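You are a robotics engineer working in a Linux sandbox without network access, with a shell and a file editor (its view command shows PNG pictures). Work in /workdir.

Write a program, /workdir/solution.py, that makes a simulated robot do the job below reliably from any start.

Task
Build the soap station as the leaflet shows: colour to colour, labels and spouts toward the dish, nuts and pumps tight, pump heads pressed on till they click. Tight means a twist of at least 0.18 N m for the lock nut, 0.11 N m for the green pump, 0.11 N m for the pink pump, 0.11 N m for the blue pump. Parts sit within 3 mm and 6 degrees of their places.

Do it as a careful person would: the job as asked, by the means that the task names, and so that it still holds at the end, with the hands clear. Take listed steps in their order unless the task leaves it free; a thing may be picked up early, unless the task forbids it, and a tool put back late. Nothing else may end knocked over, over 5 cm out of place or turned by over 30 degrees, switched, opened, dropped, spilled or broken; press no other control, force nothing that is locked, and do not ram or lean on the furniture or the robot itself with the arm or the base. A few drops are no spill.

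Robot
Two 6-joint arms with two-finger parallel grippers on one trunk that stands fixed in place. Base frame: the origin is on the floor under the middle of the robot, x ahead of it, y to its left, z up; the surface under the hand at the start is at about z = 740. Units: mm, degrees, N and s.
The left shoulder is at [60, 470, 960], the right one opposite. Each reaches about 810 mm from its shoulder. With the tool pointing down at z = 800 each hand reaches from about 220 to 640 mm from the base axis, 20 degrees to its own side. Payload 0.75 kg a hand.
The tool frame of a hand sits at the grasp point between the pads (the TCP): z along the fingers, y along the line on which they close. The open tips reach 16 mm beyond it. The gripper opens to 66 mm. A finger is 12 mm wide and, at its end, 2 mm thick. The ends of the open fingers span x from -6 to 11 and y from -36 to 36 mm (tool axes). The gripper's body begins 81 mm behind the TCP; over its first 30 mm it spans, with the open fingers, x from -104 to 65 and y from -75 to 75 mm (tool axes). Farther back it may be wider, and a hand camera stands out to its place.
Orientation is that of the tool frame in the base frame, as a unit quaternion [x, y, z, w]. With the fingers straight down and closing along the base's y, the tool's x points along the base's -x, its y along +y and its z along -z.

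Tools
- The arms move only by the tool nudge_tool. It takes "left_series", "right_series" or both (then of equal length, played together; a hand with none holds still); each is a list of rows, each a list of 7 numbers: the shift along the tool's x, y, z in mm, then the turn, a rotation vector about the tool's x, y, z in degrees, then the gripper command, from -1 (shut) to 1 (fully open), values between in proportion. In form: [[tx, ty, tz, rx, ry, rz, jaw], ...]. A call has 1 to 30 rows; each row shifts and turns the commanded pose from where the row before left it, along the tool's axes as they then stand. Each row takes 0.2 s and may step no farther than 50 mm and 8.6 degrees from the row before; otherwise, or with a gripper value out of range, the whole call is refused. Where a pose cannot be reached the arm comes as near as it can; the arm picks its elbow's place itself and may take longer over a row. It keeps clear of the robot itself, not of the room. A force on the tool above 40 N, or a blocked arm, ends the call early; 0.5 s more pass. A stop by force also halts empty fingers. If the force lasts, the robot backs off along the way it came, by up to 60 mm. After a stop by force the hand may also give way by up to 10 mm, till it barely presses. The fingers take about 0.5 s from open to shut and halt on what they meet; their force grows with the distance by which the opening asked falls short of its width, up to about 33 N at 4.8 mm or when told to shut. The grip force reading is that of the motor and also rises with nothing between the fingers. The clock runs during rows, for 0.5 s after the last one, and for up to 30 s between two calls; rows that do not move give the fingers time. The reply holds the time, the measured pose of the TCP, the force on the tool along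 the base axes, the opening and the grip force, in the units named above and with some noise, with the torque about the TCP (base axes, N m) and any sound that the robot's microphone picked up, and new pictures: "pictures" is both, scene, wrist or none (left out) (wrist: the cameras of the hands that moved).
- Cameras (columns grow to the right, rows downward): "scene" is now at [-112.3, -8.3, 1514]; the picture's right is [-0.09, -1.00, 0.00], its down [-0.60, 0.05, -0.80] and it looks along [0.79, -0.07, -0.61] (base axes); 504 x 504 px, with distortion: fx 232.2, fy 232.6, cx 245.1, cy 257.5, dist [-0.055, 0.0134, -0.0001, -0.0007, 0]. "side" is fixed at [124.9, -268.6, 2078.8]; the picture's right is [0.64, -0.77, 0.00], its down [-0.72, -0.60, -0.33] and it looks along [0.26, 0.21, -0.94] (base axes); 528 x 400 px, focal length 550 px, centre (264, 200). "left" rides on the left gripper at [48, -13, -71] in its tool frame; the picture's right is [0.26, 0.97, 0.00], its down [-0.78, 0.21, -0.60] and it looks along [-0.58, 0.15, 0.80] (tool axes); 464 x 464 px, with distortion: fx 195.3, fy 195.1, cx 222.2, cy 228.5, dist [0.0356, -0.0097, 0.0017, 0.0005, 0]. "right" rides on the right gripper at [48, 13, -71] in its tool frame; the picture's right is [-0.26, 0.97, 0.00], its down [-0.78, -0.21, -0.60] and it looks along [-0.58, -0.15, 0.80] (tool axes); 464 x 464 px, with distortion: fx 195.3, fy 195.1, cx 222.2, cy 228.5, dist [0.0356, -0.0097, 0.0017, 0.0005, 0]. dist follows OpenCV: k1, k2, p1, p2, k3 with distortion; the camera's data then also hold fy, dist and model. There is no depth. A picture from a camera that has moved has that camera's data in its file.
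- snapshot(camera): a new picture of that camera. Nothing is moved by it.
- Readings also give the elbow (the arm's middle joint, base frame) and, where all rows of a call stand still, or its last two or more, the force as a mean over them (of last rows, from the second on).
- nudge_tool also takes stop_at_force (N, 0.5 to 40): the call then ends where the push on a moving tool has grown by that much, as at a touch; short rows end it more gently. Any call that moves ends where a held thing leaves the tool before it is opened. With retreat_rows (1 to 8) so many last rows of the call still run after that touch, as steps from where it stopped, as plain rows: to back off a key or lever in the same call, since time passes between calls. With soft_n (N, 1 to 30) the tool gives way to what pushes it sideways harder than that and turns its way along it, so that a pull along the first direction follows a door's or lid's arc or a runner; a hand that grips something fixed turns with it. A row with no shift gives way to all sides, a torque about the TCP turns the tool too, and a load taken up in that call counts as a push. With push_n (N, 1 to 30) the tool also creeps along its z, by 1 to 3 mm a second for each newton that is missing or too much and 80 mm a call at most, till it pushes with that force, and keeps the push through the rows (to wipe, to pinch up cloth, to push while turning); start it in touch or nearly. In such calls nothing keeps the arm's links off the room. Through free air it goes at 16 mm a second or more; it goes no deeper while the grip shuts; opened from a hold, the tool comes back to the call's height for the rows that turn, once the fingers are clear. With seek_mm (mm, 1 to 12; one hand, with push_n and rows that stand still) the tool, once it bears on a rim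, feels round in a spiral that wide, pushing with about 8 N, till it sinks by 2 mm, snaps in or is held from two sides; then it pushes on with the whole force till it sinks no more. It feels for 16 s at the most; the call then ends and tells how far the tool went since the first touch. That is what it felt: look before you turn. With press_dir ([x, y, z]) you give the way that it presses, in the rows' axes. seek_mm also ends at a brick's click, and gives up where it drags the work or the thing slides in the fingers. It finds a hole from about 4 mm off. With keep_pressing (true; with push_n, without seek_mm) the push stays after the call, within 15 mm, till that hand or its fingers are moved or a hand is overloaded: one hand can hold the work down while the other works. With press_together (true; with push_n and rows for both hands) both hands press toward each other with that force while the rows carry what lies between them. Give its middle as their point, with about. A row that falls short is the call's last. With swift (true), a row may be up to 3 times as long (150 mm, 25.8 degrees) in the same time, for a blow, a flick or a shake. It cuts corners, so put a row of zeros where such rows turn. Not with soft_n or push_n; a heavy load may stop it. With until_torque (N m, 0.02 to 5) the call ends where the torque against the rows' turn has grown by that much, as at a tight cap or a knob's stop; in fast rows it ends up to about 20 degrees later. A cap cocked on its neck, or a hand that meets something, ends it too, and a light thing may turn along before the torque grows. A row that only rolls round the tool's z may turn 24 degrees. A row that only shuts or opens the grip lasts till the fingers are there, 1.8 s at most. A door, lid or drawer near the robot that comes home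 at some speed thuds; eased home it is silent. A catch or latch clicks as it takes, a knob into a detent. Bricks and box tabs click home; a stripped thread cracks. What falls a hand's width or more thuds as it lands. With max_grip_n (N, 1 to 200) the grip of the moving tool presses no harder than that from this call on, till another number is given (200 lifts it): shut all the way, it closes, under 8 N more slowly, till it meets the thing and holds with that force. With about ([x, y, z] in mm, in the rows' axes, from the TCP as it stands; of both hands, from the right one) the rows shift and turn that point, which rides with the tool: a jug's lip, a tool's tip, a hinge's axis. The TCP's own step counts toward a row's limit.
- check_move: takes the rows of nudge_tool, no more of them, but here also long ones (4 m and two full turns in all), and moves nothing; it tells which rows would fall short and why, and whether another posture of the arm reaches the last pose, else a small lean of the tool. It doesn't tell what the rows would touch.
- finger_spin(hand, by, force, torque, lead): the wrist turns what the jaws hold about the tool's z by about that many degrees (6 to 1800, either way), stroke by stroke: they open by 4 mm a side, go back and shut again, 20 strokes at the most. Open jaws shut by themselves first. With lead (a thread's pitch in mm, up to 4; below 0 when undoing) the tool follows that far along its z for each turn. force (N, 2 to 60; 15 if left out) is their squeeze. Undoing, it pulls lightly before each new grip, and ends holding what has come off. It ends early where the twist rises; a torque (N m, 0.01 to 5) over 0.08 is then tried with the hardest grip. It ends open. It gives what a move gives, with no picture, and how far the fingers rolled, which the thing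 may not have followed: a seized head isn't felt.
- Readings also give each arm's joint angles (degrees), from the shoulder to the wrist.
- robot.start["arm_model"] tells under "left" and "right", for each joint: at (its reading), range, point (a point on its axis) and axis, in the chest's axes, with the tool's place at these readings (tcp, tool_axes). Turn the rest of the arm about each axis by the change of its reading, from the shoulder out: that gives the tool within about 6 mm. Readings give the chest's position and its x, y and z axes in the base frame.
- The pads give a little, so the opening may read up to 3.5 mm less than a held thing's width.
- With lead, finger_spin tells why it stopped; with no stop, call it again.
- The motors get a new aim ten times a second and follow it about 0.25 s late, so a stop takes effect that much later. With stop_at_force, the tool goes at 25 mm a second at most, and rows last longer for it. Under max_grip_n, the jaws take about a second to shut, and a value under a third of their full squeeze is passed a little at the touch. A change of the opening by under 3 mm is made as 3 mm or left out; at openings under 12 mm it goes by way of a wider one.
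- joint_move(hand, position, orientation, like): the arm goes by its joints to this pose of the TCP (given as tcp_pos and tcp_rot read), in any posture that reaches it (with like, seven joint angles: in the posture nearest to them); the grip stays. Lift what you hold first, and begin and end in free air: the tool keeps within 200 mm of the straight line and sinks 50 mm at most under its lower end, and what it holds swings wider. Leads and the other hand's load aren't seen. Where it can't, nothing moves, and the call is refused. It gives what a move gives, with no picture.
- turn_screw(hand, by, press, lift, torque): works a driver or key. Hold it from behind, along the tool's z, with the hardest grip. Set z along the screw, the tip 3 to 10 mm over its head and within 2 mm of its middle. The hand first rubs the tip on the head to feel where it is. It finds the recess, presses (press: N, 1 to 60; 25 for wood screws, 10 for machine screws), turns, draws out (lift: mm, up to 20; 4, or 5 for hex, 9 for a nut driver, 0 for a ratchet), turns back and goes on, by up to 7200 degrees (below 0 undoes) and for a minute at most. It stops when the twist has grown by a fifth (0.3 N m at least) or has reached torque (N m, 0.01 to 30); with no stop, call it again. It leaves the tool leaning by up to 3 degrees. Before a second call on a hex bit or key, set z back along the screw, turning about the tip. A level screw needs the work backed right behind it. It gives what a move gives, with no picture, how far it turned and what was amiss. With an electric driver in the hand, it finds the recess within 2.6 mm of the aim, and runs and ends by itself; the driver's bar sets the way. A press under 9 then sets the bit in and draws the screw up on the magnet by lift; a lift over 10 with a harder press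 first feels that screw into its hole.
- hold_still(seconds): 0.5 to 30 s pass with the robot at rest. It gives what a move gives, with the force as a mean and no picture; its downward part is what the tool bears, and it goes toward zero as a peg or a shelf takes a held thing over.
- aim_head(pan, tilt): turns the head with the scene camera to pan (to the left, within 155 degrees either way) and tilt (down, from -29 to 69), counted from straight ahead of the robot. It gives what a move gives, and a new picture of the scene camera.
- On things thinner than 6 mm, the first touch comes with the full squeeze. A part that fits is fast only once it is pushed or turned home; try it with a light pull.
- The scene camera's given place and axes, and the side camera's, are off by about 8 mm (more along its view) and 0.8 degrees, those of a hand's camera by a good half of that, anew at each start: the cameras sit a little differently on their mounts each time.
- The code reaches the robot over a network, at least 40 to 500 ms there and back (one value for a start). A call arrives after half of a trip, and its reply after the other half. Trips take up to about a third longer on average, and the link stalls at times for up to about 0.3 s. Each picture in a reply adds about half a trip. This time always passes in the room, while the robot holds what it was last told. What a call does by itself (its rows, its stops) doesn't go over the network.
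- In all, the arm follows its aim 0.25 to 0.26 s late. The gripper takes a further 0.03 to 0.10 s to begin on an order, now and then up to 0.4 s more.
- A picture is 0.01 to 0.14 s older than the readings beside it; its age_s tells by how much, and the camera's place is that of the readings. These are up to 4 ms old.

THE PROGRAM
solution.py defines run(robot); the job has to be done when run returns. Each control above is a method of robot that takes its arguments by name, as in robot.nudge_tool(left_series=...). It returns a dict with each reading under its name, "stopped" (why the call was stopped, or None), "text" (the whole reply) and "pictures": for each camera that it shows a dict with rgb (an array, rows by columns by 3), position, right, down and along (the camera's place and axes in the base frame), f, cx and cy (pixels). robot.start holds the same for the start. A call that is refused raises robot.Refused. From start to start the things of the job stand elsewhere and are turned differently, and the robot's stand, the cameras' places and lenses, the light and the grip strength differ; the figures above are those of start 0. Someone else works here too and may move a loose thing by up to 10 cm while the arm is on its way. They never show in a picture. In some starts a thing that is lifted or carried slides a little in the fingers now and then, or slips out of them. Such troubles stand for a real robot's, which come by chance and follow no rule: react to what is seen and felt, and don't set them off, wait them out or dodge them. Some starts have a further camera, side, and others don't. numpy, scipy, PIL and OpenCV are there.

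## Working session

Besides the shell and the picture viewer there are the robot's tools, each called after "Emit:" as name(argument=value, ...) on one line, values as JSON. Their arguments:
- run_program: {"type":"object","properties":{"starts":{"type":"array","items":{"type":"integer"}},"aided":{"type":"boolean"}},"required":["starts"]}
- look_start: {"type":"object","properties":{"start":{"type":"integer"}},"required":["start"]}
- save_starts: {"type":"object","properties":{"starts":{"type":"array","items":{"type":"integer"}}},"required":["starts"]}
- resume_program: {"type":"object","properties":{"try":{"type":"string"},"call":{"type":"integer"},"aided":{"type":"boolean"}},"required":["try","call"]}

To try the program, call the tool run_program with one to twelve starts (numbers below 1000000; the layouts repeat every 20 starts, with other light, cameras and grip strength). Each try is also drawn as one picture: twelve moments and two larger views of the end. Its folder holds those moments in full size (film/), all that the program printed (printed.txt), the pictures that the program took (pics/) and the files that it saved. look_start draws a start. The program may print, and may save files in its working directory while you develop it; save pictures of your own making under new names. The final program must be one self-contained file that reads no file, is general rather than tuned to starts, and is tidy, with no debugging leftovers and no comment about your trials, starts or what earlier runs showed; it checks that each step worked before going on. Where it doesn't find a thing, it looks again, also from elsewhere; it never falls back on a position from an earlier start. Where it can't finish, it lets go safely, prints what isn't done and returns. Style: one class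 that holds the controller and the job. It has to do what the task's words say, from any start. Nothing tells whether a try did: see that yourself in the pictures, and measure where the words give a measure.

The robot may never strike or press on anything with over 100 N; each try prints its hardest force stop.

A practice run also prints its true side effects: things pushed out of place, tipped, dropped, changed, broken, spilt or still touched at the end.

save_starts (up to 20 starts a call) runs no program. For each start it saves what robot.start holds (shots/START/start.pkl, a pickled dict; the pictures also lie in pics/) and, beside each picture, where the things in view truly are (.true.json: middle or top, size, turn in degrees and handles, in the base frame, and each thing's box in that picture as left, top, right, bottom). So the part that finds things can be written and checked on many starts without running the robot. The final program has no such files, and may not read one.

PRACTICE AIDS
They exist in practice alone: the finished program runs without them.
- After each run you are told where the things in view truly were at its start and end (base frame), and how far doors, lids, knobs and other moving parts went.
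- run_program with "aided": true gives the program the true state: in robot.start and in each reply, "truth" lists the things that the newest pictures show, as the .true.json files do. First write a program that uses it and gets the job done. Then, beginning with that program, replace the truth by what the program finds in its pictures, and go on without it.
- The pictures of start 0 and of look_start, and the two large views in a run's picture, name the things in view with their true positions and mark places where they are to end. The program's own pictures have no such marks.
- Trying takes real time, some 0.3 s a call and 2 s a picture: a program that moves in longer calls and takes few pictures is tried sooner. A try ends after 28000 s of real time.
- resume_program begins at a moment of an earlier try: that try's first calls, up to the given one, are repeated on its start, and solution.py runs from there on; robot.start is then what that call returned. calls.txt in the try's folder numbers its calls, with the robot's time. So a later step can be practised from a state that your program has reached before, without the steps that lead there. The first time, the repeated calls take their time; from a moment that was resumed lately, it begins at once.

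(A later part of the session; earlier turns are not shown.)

View /workdir/v/a.png

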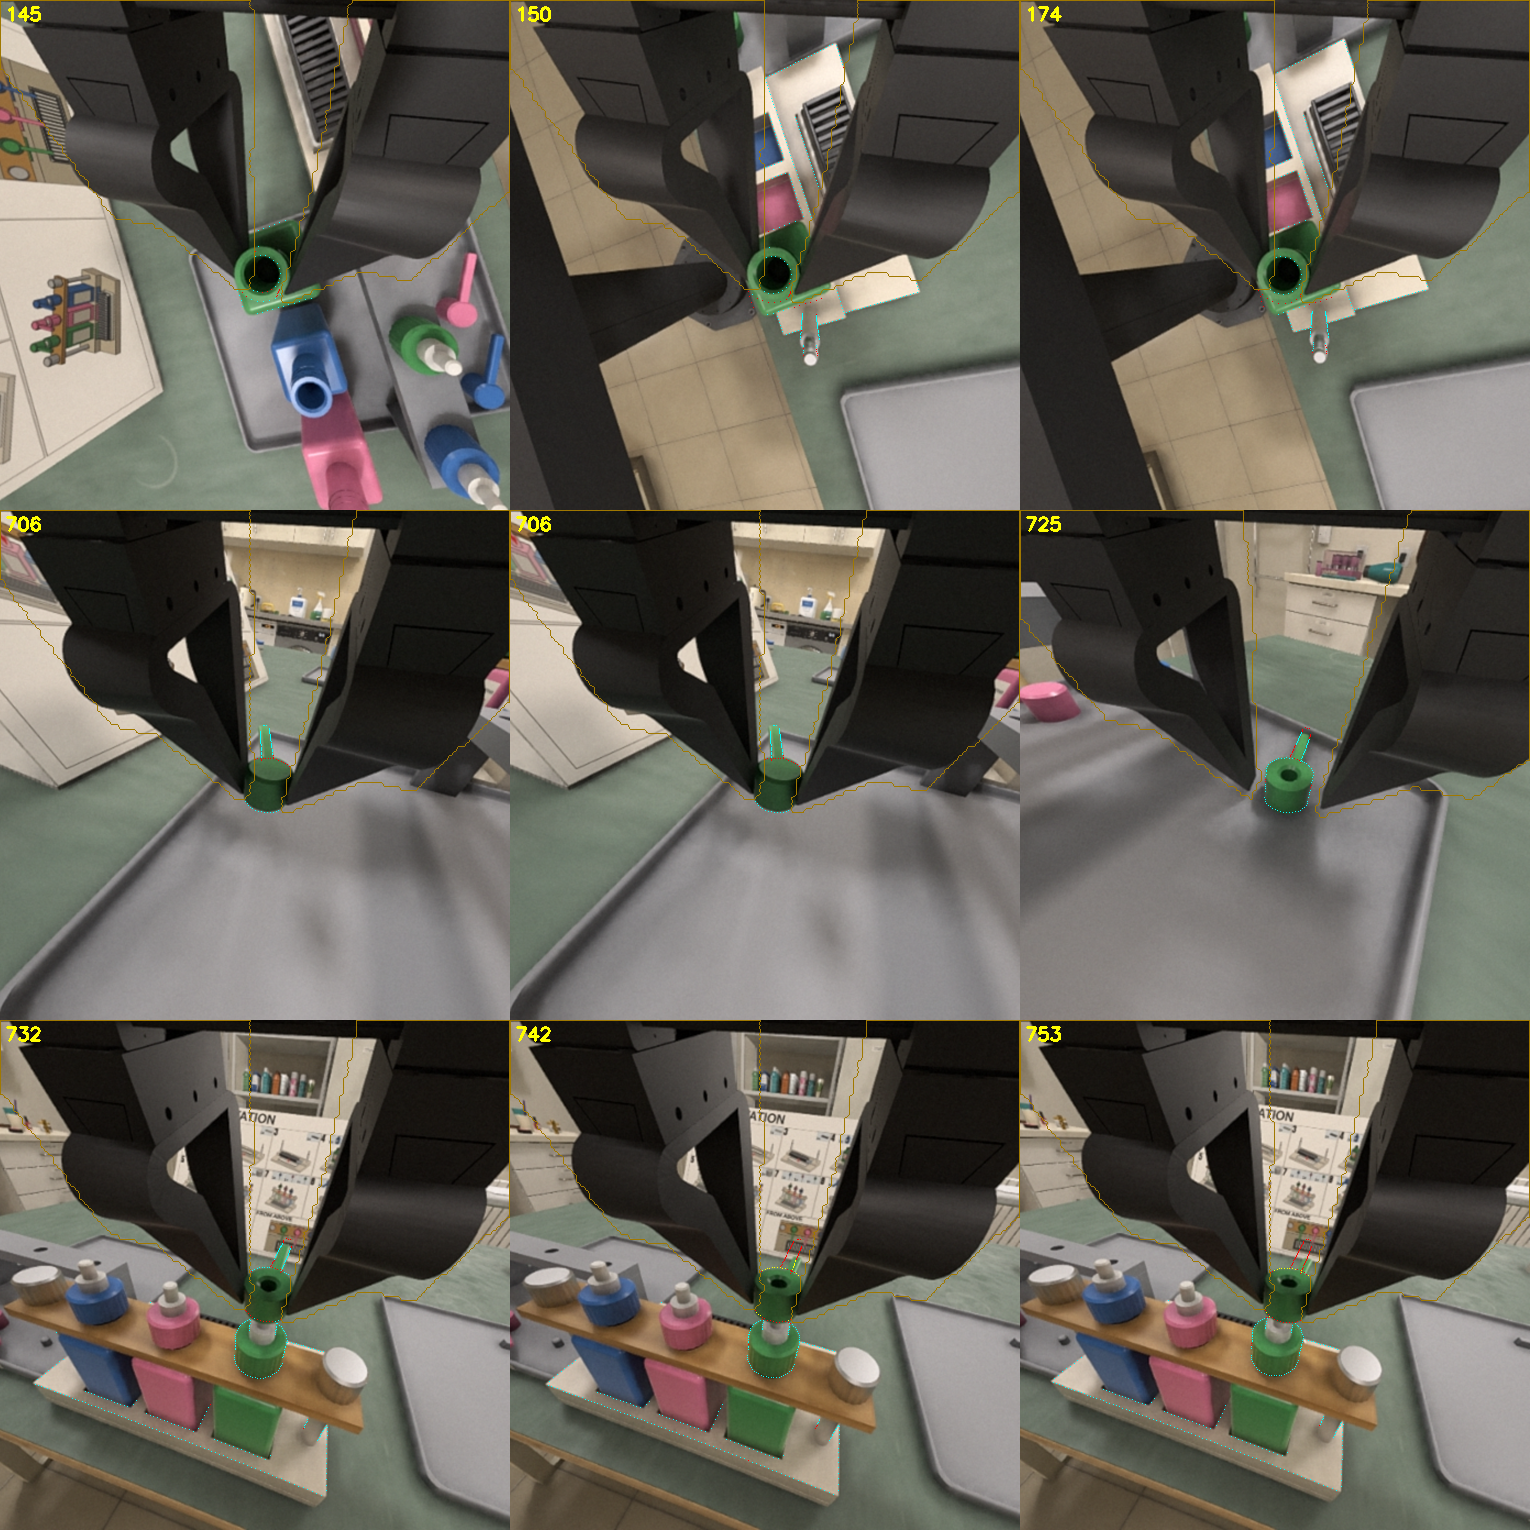

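```bash
cd /workdir && grep -H "left the tool" runs/0[2-9]*/trace.txt | grep STOPPED | cut -c1-110; echo; for f in runs/02[6-8]*/trace.txt; do echo $f | cut -c6-17 | tr '\n' ' '; grep -c "gripped" $f | tr '\n' ' '; grep "TROUBLE" $f | cut -c20-60 | sort | uniq -c | tr -s ' ' | tr '\n' ';' | cut -c1-220; echo; done
```

```text
runs/021_start14/trace.txt:374  644.6 STOPPED nudge_tool stopped in row 3 (left hand): the held thing left the
runs/021_start14/trace.txt:430  723.7 STOPPED nudge_tool stopped in row 6 (left hand): the held thing left the
runs/021_start14/trace.txt:459  753.4 STOPPED nudge_tool stopped in row 1 (left hand): the held thing left the
runs/021_start14/trace.txt:481  777.1 STOPPED nudge_tool stopped in row 2 (left hand): the held thing left the
runs/026_start140/trace.txt: 46  155.0 STOPPED nudge_tool stopped in row 30 (right hand): the held thing left 
runs/026_start140/trace.txt:323  863.6 STOPPED nudge_tool stopped in row 6 (right hand): the held thing left t
runs/026_start148/trace.txt: 41  147.1 STOPPED nudge_tool stopped in row 5 (left hand): the held thing left th
runs/026_start148/trace.txt:172  493.9 STOPPED nudge_tool stopped in row 27 (left hand): the held thing left t
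runs/026_start153/trace.txt: 39  150.7 STOPPED nudge_tool stopped in row 16 (right hand): the held thing left 
runs/026_start157/trace.txt:324  808.4 STOPPED nudge_tool stopped in row 8 (right hand): the held thing left t
runs/026_start157/trace.txt:334  826.3 STOPPED nudge_tool stopped in row 8 (right hand): the held thing left t
runs/027_start166/trace.txt:327  977.4 STOPPED nudge_tool stopped in row 6 (right hand): the held thing left t
runs/027_start168/trace.txt:269  593.8 STOPPED nudge_tool stopped in row 10 (left hand): the held thing left t
runs/027_start168/trace.txt:285  623.4 STOPPED nudge_tool stopped in row 4 (left hand): the held thing left th
runs/027_start171/trace.txt:305  619.9 STOPPED nudge_tool stopped in row 30 (left hand): the held thing left t
runs/028_start180/trace.txt:707 1595.0 STOPPED nudge_tool stopped in row 6 (left hand): the held thing left th
runs/028_start188/trace.txt: 77  238.3 STOPPED nudge_tool stopped in row 9 (right hand): the held thing left t
runs/028_start191/trace.txt: 55  166.3 STOPPED nudge_tool stopped in row 8 (left hand): the held thing left th
runs/028_start191/trace.txt: 70  197.6 STOPPED nudge_tool stopped in row 8 (left hand): the held thing left th
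runs/028_start191/trace.txt: 85  228.8 STOPPED nudge_tool stopped in row 6 (left hand): the held thing left th
runs/028_start191/trace.txt:101  259.8 STOPPED nudge_tool stopped in row 9 (left hand): the held thing left th
runs/028_start191/trace.txt:118  293.9 STOPPED nudge_tool stopped in row 5 (left hand): the held thing left th
runs/028_start195/trace.txt: 38  137.9 STOPPED nudge_tool stopped in row 9 (right hand): the held thing left t
runs/028_start195/trace.txt:145  418.1 STOPPED nudge_tool stopped in row 6 (right hand): the held thing left t
runs/028_start197/trace.txt: 36  136.8 STOPPED nudge_tool stopped in row 7 (right hand): the held thing left t
runs/028_start197/trace.txt:185  491.0 STOPPED nudge_tool stopped in row 7 (right hand): the held thing left t
runs/028_start197/trace.txt:207  546.5 STOPPED nudge_tool stopped in row 6 (right hand): the held thing left t

026_start140 18  1 the grid does not go in; 5 the pink head does not click; 2 the right arm was stopped: stopped in row;

026_start144 4  1 the dish is not in the fingers; 3 the dish is not where it was; 1 the left arm was stopped: stopped in row ;

026_start148 12  3 the left arm was stopped: stopped in row ;

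026_start150 3  2 the grid cannot be moved to a better plac; 5 the grid is not to be found;

026_start153 9  2 the blue bottle does not go in; 1 the blue bottle has moved; 1 the blue bottle is not where it was; 1 the green bottle has moved; 1 the right arm was stopped: stopped in row;

026_start157 16  1 the green head does not click;

027_start161 15 
027_start162 17  1 the nut 1 is not where it was;

027_start163 10  5 the stand cannot be moved;

027_start164 16  1 the nut 2 is not where it was;

027_start166 9  2 the bar cannot be moved to a better place; 1 the blue bottle does not go in; 4 the right arm was stopped: stopped in row;

027_start168 23  1 the dish is not where it was; 5 the stand cannot be moved;

027_start170 16  1 the left arm was stopped: stopped in row ; 1 the nut 2 is not in the fingers;

027_start171 23  1 the dish cannot be moved to a better plac; 5 the stand cannot be moved;

027_start176 16  1 the bar is not where it was;

027_start179 12  4 the green pump cannot be moved to a bette; 1 the green pump is not where it was;

028_start180 19  1 the green bottle does not go in; 3 the green head does not go in; 1 the left arm was stopped: stopped in row ;

028_start183 1  4 the dish cannot be moved to a better plac; 1 the dish is not where it was;

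028_start186 17  1 the stand is not where it was;

028_start188 22 
028_start191 23  2 the stand is not to be found; 1 the nut 1 is not in the fingers; 7 the stand is not to be found;

028_start195 18  1 the right arm was stopped: stopped in row;

028_start197 20  1 the dish does not go in;

028_start199 13  4 the green pump cannot be moved to a bette; 1 the green pump is not where it was;
```

```bash
cd /workdir && python tr.py 028_start191 30 2000 | grep -v "fit \|locate\|label\|confirm\|hover\|down\|left \[\|gripped" | cut -c1-190 | sed -n 1,200p | awk 'NR>0' | grep -n "drag\|stroke\|TROUBLE\|STOPPED\|=====.*screw\|relay" | cut -d: -f2- | cut -c1-200 | head -70
```

```text
45 dragged [524.9 75.5 739.8 -0.1 0 -39.2]
45 drag left 20 59.7 [-115.4 35] 28 [524.9 75.5 739.8 -0.1 0 -39.2] [532 22 740 0 0 0] [532 22 740 0 0 0]
55 STOPPED nudge_tool stopped in row 8 (left hand): the held thing left the tool; the commanded pose is now the measured one
60 dragged [535.2 79.2 739.9 0 -0.1 -42.4]
60 drag left 20 59.7 [-115.4 35] 28 [535.2 79.2 739.9 0 -0.1 -42.4] [532 22 740 0 0 0] [532 22 740 0 0 0]
70 STOPPED nudge_tool stopped in row 8 (left hand): the held thing left the tool; the commanded pose is now the measured one
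75 dragged [539.2 80.6 740 -0.1 0 -42.4]
75 drag left 20 59.7 [-115.4 35] 27 [539.2 80.6 740 -0.1 0 -42.4] [532 22 740 0 0 0] [532 22 740 0 0 0]
85 STOPPED nudge_tool stopped in row 6 (left hand): the held thing left the tool; the commanded pose is now the measured one
90 dragged [542.2 84.7 739.9 0 0 -42.6]
90 drag left 20 59.7 [-115.4 35] 27 [542.2 84.7 739.9 0 0 -42.6] [532 22 740 0 0 0] [532 22 740 0 0 0]
101 STOPPED nudge_tool stopped in row 9 (left hand): the held thing left the tool; the commanded pose is now the measured one
106 dragged [543.3 83.6 739.9 0 -0.1 -40.6]
106 drag left 20 59.7 [-115.4 35] 18 [543.3 83.6 739.9 0 -0.1 -40.6] [532 22 740 0 0 0] [532 22 740 0 0 0]
118 STOPPED nudge_tool stopped in row 5 (left hand): the held thing left the tool; the commanded pose is now the measured one
123 dragged [540.1 61.4 739.9 -0.2 0.1 -28.9]
123 drag left 30 40 [-100 30] 33 [540.1 61.4 739.9 -0.2 0.1 -28.9] [495 76 740 0 0 -90] [495 76 740 0 0 -90]
142 dragged [506.8 71.5 739.9 0.1 -0.1 -76.2]
142 drag left 30 40 [-100 30] 15 [506.8 71.5 739.9 0.1 -0.1 -76.2] [495 76 740 0 0 -90] [495 76 740 0 0 -90]
163 dragged [491.5 76.5 740 0 0 -88.7]
243 drag left 40 40 [-100 28.6] 31 [490.7 75.5 740 0 0 -88.8] [540 98.9 740 0 0 -26.2] [477 130 740 0 0 90]
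265 dragged [516.8 80.2 740 0 0 -41.7]
265 drag left 20 59.7 [-115.4 35] 28 [516.8 80.2 740 0 0 -41.7] [540 83.9 740 0 0 30.1] [477 130 740 0 0 90]
275 STOPPED nudge_tool stopped in row 6 (left hand): the force on the tool passed its limit at 40 N (the readings are from after the stop); the commanded 
280 dragged [533.7 76 740 -0.1 0 -40]
280 drag left 30 40 [-100 40] 41 [533.7 76 740 -0.1 0 -40] [540 83.9 740 0 0 75.2] [477 130 740 0 0 90]
300 dragged [551.1 67.7 739.8 -0.1 0 62]
300 drag right 40 59.7 [-118.4 35] 28 [551.1 67.7 739.8 -0.1 0 62] [477 130 740 0 0 90] [477 130 740 0 0 90]
319 dragged [482.7 127.7 740 0 -0.1 86]
436 relay nut 2 8.8 right 40 [476.7 -120.4 744 0 0 116.8]
453 relay nut 2 8 right 0 [475.5 -115 744 0 0 142.2]
470 relay nut 2 7.7 right 0 [483 -112 744 0 0 29.5]
554 TROUBLE the nut 1 is not in the fingers
612 TROUBLE the stand is not to be found
670 TROUBLE the stand is not to be found
728 TROUBLE the stand is not to be found
787 TROUBLE the stand is not to be found
845 TROUBLE the stand is not to be found
903 TROUBLE the stand is not to be found
961 TROUBLE the stand is not to be found
1020 TROUBLE the stand is not to be found
1078 TROUBLE the stand is not to be found
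```

```bash
cd /workdir && for r in 191 195 197 188 186 199 180; do echo == $r; python tr.py 028_start$r 26 $([ $r = 191 ] && echo 106 || echo 330) | grep "drag\|hauled\|gripped stand\|left the tool" | sed 's/STOPPED.*/LEFT/' | cut -c1-130 | head -24; done
```

```text
== 191
26 drag left 30 40 [-100 30] 28 [573.3 81.2 740 0 0 -89.4] [540 83.9 740 0 0 -23.8] [532 22 740 0 0 0]
35 gripped stand 40.2 of 40 [-0.2 0 -0.5 -0.2 -0.2 0.4]
36 hauled 3.5 [-2.1 3 0 -0.9 -0.8 1.7] 69 40.3 [9.7, -5.3, -7.4]
37 hauled 3.2 [1.9 -0.2 -0.5 -1.1 -1.2 1.3] 70 41.6 [-5, 4.8, 2.9]
38 hauled 2.9 [-0.5 -3.6 -2.8 -1.7 -0.3 1.5] 65 43.8 [-8.6, 8.2, 2.6]
39 hauled 2.6 [-3.9 -3.4 -5.1 -1.1 0.5 0.5] 52 46.2 [-7.8, 9.9, 1.6]
40 hauled 2.5 [0.1 1.9 -2.2 0.3 0.3 -0.5] 52 46.1 [-2.2, -3.1, -9.1]
45 dragged [524.9 75.5 739.8 -0.1 0 -39.2]
45 drag left 20 59.7 [-115.4 35] 28 [524.9 75.5 739.8 -0.1 0 -39.2] [532 22 740 0 0 0] [532 22 740 0 0 0]
54 gripped stand 59.8 of 59.7 [-0.8 -0.3 -0.2 -0.1 0 0.1]
55 LEFT
55 hauled 3.5 [-7.9 -3.6 -5.7 -2 1.4 3] 91 0 [-0.7, -0.2, 0.2]
60 dragged [535.2 79.2 739.9 0 -0.1 -42.4]
60 drag left 20 59.7 [-115.4 35] 28 [535.2 79.2 739.9 0 -0.1 -42.4] [532 22 740 0 0 0] [532 22 740 0 0 0]
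69 gripped stand 59.8 of 59.7 [1.3 -0.5 1.5 0.2 0.6 -0.3]
70 LEFT
70 hauled 3.5 [-5.5 -1.3 -4.6 -1.7 1.3 3.1] 91 0 [-0.4, -0.1, 0.1]
75 dragged [539.2 80.6 740 -0.1 0 -42.4]
75 drag left 20 59.7 [-115.4 35] 27 [539.2 80.6 740 -0.1 0 -42.4] [532 22 740 0 0 0] [532 22 740 0 0 0]
84 gripped stand 59.8 of 59.7 [-0.3 -0.6 0.7 -0.1 0.2 0.2]
85 LEFT
85 hauled 3.5 [-4.4 3.6 -4.9 -1.8 1.4 0.2] 91 0 [-1.1, -0.1, -1.2]
90 dragged [542.2 84.7 739.9 0 0 -42.6]
90 drag left 20 59.7 [-115.4 35] 27 [542.2 84.7 739.9 0 0 -42.6] [532 22 740 0 0 0] [532 22 740 0 0 0]
== 195
38 LEFT
38 TROUBLE the right arm was stopped: stopped in row 9 (right hand): the held thing left the tool; the commanded pose is now the m
50 drag left 30 40 [-100 40] 12 [519 43.1 740 0 0 19.9] [478.1 9.4 740 0 0 0] [478.1 9.4 740 0 0 0]
59 gripped stand 40.2 of 40 [-0.4 0.2 -0.4 -0.2 0.1 0.3]
60 hauled 3.5 [2.5 1.3 0.4 0.1 -0.6 -0.9] 84 41.5 [13.2, -6, -5.9]
61 hauled 3.6 [2 2.8 0.7 0.4 -0.6 -0.8] 84 43.2 [-1, 9.7, 5.4]
62 hauled 3.8 [1.4 1.3 0.2 0 -0.3 -0.3] 84 43.2 [0.1, 13.2, 4.8]
67 dragged [484.2 26.9 740.1 0 0 10.1]
133 drag right 30 59.7 [-117 35] 39 [483.9 27.2 740 0 0 10] [441.1 72.4 740 0 0 90] [441.1 72.4 740 0 0 90]
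143 gripped stand 59.9 of 59.7 [-0.2 0.1 0.4 0.1 0.2 -0.3]
144 hauled 3.5 [-1.6 12.1 -2.1 -1.4 -0.3 3.1] 76 61.8 [5.4, 13.8, -3.6]
145 LEFT
145 hauled 2.9 [-6.4 7 -5.7 -2.3 1.3 -8.4] 84 0 [0.7, 0.7, 1.6]
154 dragged [490 18.6 740 0 0 22]
154 drag right 30 59.7 [-117 35] 37 [490 18.6 740 0 0 22] [441.1 72.4 740 0 0 90] [441.1 72.4 740 0 0 90]
163 gripped stand 59.9 of 59.7 [-2.8 1.1 -0.5 -0.4 -0.4 0.2]
164 hauled 3.5 [4.4 -3.8 1 -0.3 -0.5 0.2] 72 60.1 [8.8, 13.4, -2.5]
165 hauled 3.5 [1.1 0.2 0.6 -0.8 -0.2 0.9] 83 60.1 [7.9, 11.7, -1.3]
166 hauled 3.3 [3.5 12.3 -0.2 -0.9 0.2 2.2] 80 60.1 [-9.1, -3.1, 4.1]
167 hauled 2.8 [-6.8 -4.6 -0.6 -0.5 0.3 0.4] 71 60.1 [16.4, 4.2, 0.4]
168 hauled 3.6 [-6.2 -4.2 -0.6 0.2 0.1 0.2] 75 60.3 [15.8, 1, -0.4]
169 hauled 4.2 [11 18.4 -0.5 0.1 0 2] 75 60.3 [8.5, 2.8, -1]
170 hauled 2.3 [7.4 10.2 -0.9 0.1 0.2 1] 75 60.1 [-14.9, -2.8, 5.4]
171 hauled 3.6 [-3.2 -3.8 -0.8 -0.1 0.2 -0.8] 75 59.9 [3.8, 13.1, -0.5]
== 197
26 drag right 30 59.7 [-117 35] 35 [562.4 52.4 740 0 0 73.1] [490.1 33.4 740 0 0 8.8] [500.1 -36.8 740 0 0 0]
34 gripped stand 59.9 of 59.7 [0.5 -0.4 0.4 -0.5 0.2 0]
35 hauled 3.5 [-2.2 2 -3.9 0 0.9 1] 74 60.2 [15.6, 6.5, -0.4]
36 LEFT
36 hauled 3.2 [0.8 20.9 -4.6 0.6 1 4.9] 84 0 [-1.7, 0.1, 0.3]
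42 dragged [496.1 35.8 740 0.1 0.1 57.3]
176 drag right 20 59.7 [-115.4 35] 14 [494 33.4 740.1 0 0.1 57] [445.1 35.2 740 0 0 90] [445.1 35.2 740 0 0 90]
184 gripped stand 59.9 of 59.7 [0.5 0.1 -1.2 0 -0.1 0]
185 LEFT
185 hauled 3.5 [0.1 9.5 -3.2 -1.2 1.3 1.4] 78 0 [-3.7, -3.5, -0.3]
194 dragged [486.7 32.1 740 0 0 55.1]
194 drag right 20 59.7 [-115.4 35] 14 [486.7 32.1 740 0 0 55.1] [445.1 35.2 740 0 0 90] [445.1 35.2 740 0 0 90]
206 gripped stand 59.9 of 59.7 [-1.3 -0.1 0.3 -0.2 -0.4 -0.3]
207 LEFT
207 hauled 3.5 [0.3 2.7 -3.9 -1.4 1.2 -1.7] 80 0 [-2.4, -2.8, 0.7]
213 dragged [482.1 32.4 739.9 0.1 0 53.8]
213 drag right 20 59.7 [-115.4 35] 14 [482.1 32.4 739.9 0.1 0 53.8] [445.1 35.2 740 0 0 90] [445.1 35.2 740 0 0 90]
221 gripped stand 59.9 of 59.7 [0.5 0 -0.6 0.4 0.6 -0.1]
222 hauled 3.5 [0.3 4 -0.3 -0.7 0.4 1.6] 81 59.9 [0.8, 2.2, -7.3]
223 hauled 3.2 [4.3 7.8 -1.1 -0.6 0.6 1.9] 76 60 [-7.9, -2.2, 2.3]
224 hauled 2.7 [3.4 5 -1.7 0 0.5 0.7] 76 59.9 [-1.8, 4.7, 6]
225 hauled 3.3 [2.9 4.3 -1.5 -0.1 0.4 0.5] 76 59.9 [3.6, 14.4, -5.7]
226 hauled 3.8 [2.3 3.7 -1.9 -0.2 0.5 0.4] 76 59.9 [1.6, 12.1, -6.5]
232 dragged [441.2 38 740.1 0 0 90.5]
== 188
30 drag left 40 40 [100 41.4] 28 [597.1 108.7 740 0 0 123.9] [534 88 740 0 0 76.7] [526 26.4 740 0 0 0]
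38 gripped stand 40 of 40 [0.2 0.6 0.4 -0.1 0 -0.1]
39 hauled 3.5 [4.1 -1.2 -2.4 1.9 0.5 1.5] 72 40.5 [14.8, -5.2, -4.4]
40 hauled 3.5 [1.5 -2.8 -1.7 0 -0.1 0] 80 41.8 [6.5, -8.4, -6.1]
41 hauled 3.5 [-0.1 3 -3 -0.2 -0.8 -1.2] 92 45 [5, -6.7, -9]
42 hauled 3.3 [2.2 2.6 -5.3 0.4 -1.3 -1.2] 94 47.2 [-7.2, 4.3, 5.5]
43 hauled 3 [2.9 -2.1 -1 0.5 1 1.6] 94 45.5 [10.1, -3.6, -10.1]
44 hauled 3 [0.3 1.4 -1.7 0.1 0.1 -0.4] 94 45.2 [10.5, -2.1, -9.4]
49 dragged [546.6 94.3 740.2 -0.1 -0.1 88.4]
49 drag left 40 40 [100 41.4] 7 [546.6 94.3 740.2 -0.1 -0.1 88.4] [534 88 740 0 0 76.7] [526 26.4 740 0 0 0]
57 gripped stand 40 of 40 [0.2 0.3 -0.1 0.3 -0.4 0]
58 hauled 3.5 [1.1 3.3 -2.1 -0.2 -0.9 -1.3] 94 42 [-6.5, 2.4, 8]
59 hauled 3.2 [2.4 -1.1 0.3 0.2 1.1 2] 94 41 [-6.5, 3.9, 4.2]
60 hauled 3.1 [1.3 1 -1.3 -0.2 -0.4 -0.5] 94 41.5 [-3.9, 5.3, 5.6]
65 dragged [541.5 90.8 740.1 0 0 81.5]
65 drag right 40 59.7 [-118.4 35] 22 [541.5 90.8 740.1 0 0 81.5] [561 88 740 0 0 29.1] [526 26.4 740 0 0 0]
74 gripped stand 59.8 of 59.7 [0.1 0.1 -0.4 -0.2 -0.3 0.1]
75 hauled 3.5 [-0.8 -1.1 -2 0.4 -0.2 -0.6] 63 61.5 [11.1, 7.9, -8.5]
76 hauled 3.4 [-5.6 -19.1 -4 1.5 0.7 -2.5] 67 65 [-7.3, -15.5, 8.2]
77 LEFT
77 hauled 2.9 [-11.1 -3 -17.6 1.2 1.9 -1.9] 54 0 [0.6, 1.2, -0.5]
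86 dragged [565.3 116.5 740 0 0 54.2]
86 drag left 30 40 [-100 40] 25 [565.3 116.5 740 0 0 54.2] [526 26.4 740 0 0 0] [526 26.4 740 0 0 0]
96 gripped stand 40 of 40 [-0.8 0 0.5 -0.2 0 -0.2]
== 186
26 drag left 10 59.7 [-26.3 35] 80 [474.9 125.4 740 0 0 87] [394.9 125.2 740 0 0 -90] [394.9 125.2 740 0 0 -90]
39 gripped stand 60 of 59.7 [-1 1.4 -1.4 -0.2 0.2 0]
40 hauled 3.5 [-1.8 3.8 -0.5 0.4 -0.4 -0.4] 82 60 [10.7, -12.5, -1.7]
41 hauled 3.4 [-2.5 4.5 -0.8 0.4 0.3 0.7] 81 62.6 [-7.8, 9.4, 5.6]
42 hauled 3.2 [1.1 6.5 -0.6 0.3 -0.3 0.3] 77 66 [-6.2, 7.2, 3.4]
43 hauled 3.2 [3.4 5 -0.7 0.4 -0.1 0.1] 74 66 [-6.3, 7.2, 2.3]
44 hauled 3.1 [4.9 4.6 -0.6 0.3 -0.3 0.5] 69 66 [-6, 4.2, 2.9]
45 hauled 3 [8.9 4.4 -0.4 0.2 -0.7 0.3] 65 66 [-8.3, 7, 2.4]
46 hauled 3 [10.7 1.4 -0.2 0.1 -1 0.3] 62 66 [-8.2, 5.6, 2.7]
47 hauled 2.9 [13.4 1 -0.1 0.2 -1 -0.1] 60 66 [-5.4, 3.2, 3.9]
48 hauled 2.9 [11.1 -5.1 -0.3 0 -1 1] 61 66 [5.3, -7.5, -6.1]
49 hauled 2.7 [8 -4.8 0 -1.1 -1.8 1.5] 63 65 [14.6, -3.1, -7.5]
50 hauled 1.8 [-2.9 5.3 -0.4 -0.5 -1 2.1] 65 63.1 [13.4, -2.2, -5.5]
51 hauled 2.4 [1.5 -0.2 -0.2 -0.7 -1.1 1.6] 65 62.4 [16.7, -7.1, -6.5]
56 dragged [391.9 127.5 739.9 0 0 -96.9]
== 199
26 drag left 30 40 [100 30] 37 [445.3 38.5 740 -0.1 0.1 -172.1] [344.9 36.2 740 0 0 90] [344.9 36.2 740 0 0 90]
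35 gripped stand 40 of 40 [0.1 0 0 0.1 -0.3 0]
36 hauled 3.5 [-4.7 -2.8 0.8 -0.7 0.9 -1.1] 86 41.3 [9.3, -8, -8.7]
37 hauled 3.5 [-1.9 -6 0.8 -1.5 0.8 -1.4] 88 42.9 [6.2, -4.9, -8.7]
38 hauled 3.3 [-2.1 -6.3 1.4 -1.4 1 -1.2] 85 45 [-3.3, 2.2, 1]
39 hauled 3.2 [2.1 -10 -0.8 -1.4 0.2 -0.8] 80 47.6 [-4.2, 5.7, 0.6]
40 hauled 3.2 [8.7 -13.6 -1.5 -1.5 -0.2 0] 73 50.2 [-3.5, 8.3, 0.5]
41 hauled 3.3 [0.3 -3.1 -1.1 0.8 0.4 1.7] 73 50.2 [6, 5.1, 0.7]
42 hauled 3.6 [0.1 -0.7 0.5 -0.6 0.6 -1.4] 73 49.4 [5.2, -1.7, -8.5]
50 dragged [381.9 54.9 740 0 0 109.2]
50 drag left 10 59.7 [1.7 35] 10 [381.9 54.9 740 0 0 109.2] [344.9 36.2 740 0 0 90] [344.9 36.2 740 0 0 90]
57 gripped stand 59.8 of 59.7 [-0.2 0.1 0.1 -0.2 0 0.2]
58 hauled 3.5 [3.4 -3 -1.5 0.8 0 0.7] 77 60.3 [10.2, -4.7, -6.9]
59 hauled 3.8 [1.6 2.4 -2.4 1.2 0.3 1] 79 61.6 [10, -3.8, -9.3]
64 dragged [340.7 38 740 0 -0.1 96.1]
64 drag left 10 59.7 [1.7 35] 3 [340.7 38 740 0 -0.1 96.1] [344.9 36.2 740 0 0 90] [344.9 36.2 740 0 0 90]
73 gripped stand 59.8 of 59.7 [-0.7 0.1 0.4 -0.2 -0.2 0]
74 hauled 3.5 [-1.9 2.7 -0.8 -0.5 -0.5 -1.7] 78 60.3 [-3.5, 1.6, 4.8]
75 hauled 3.2 [1.1 2.6 -1.3 0.1 -0.2 0.8] 79 59.8 [2.2, -12.5, -0.5]
80 dragged [342.5 36.5 740 0 0 91.6]
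== 180
31 drag right 30 40 [100 40] 27 [525.1 3.4 740 0.1 0 176.7] [492.5 -17.5 740 0 0 116.9] [447.5 33.5 740 0 0 90]
39 gripped stand 40 of 40 [0.5 -0.2 0.5 -0.1 0 0.1]
40 hauled 3.5 [-2.5 4.1 -1.8 0.3 0 0] 83 40 [13.8, 9, -5.5]
41 hauled 3.5 [-2.6 6.1 -6.3 0.2 -1.4 -2] 81 42.3 [-5.3, -8.6, 3.5]
42 hauled 3.1 [-2.5 8.5 -9.4 1.2 -1 -1.6] 70 44.6 [-4.9, -12.1, 1.2]
43 hauled 2.7 [-0.7 8 -11.2 1.3 -0.9 -1.1] 53 45.8 [-7.3, -15, 1.9]
44 hauled 2.5 [2 -1.8 -2 -0.1 1.5 2] 52 43.7 [-3.8, -3.8, -7.5]
45 hauled 2.3 [-0.1 3.6 -7.2 0.8 -0.3 -0.2] 52 43.5 [3.7, 10.3, -8.3]
50 dragged [492.4 -10.3 739.8 0.1 0.1 127.5]
50 drag right 30 40 [-100 40] 17 [492.4 -10.3 739.8 0.1 0.1 127.5] [447.5 33.5 740 0 0 90] [447.5 33.5 740 0 0 90]
57 gripped stand 40 of 40 [-1.2 -0.3 -0.6 -0.7 -0.3 0.3]
58 hauled 3.5 [-12.1 -7.1 1.4 0.5 -1.2 -2.8] 80 40.9 [12.9, 1.2, -5.4]
59 hauled 3.8 [-13.8 -10.7 0.2 0.8 -0.9 -3.1] 81 40.7 [-1.2, -15.2, 5.5]
60 hauled 4.3 [-13.6 -15.1 -1.6 0.9 -0.8 -3.9] 77 40.7 [-2.4, -15.6, 5.1]
61 hauled 4.6 [0.5 2.9 -2.4 0.9 -0.3 -0.1] 77 40.7 [9.3, 1.7, -5.2]
67 dragged [445.5 37.1 740 0 0 88.6]
```

```bash
cd /workdir && ls && wc -l src/*.py
```

```text
a1.py
a2.py
a3.py
a4.py
a5.py
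build.py
cal.pkl
dev.py
dev_tail.py
e1.py
ed.py
fake.py
fits.pkl
full.py
jf.py
jt.py
kin.py
m1.py
pics
q1.py
q10.py
q11.py
q12.py
q13.py
q14.py
q15.py
q2.py
q3.py
q4.py
q5.py
q6.py
q7.py
q8.py
q9.py
runs
shots
solution.py
src
src_025
src_026
src_027
start0
sv.py
t1.py
t10.py
t11.py
t12.py
t13.py
t14.py
t15.py
t16.py
t17.py
t18.py
t19.py
t2.py
t20.py
t21.py
t22.py
t23.py
t24.py
t25.py
t26.py
t27.py
t28.py
t29.py
t3.py
t30.py
t31.py
t32.py
t33.py
t34.py
t35.py
t36.py
t4.py
t5.py
t6.py
t7.py
t8.py
t9.py
tools.py
tr.py
tr.sh
v
x1.py
x10.py
x2.py
x3.py
x4.py
x5.py
x6.py
x7.py
x8.py
x9.py
   122 src/a_geom.py
   282 src/b_vision.py
    84 src/b_xsearch.py
   132 src/c_things.py
   148 src/d_arm.py
   343 src/e_core.py
   190 src/f_handle.py
   151 src/g_fasten.py
   157 src/g_stand.py
   197 src/g_survey.py
   262 src/h_job.py
     2 src/z_run.py
  2070 total
```

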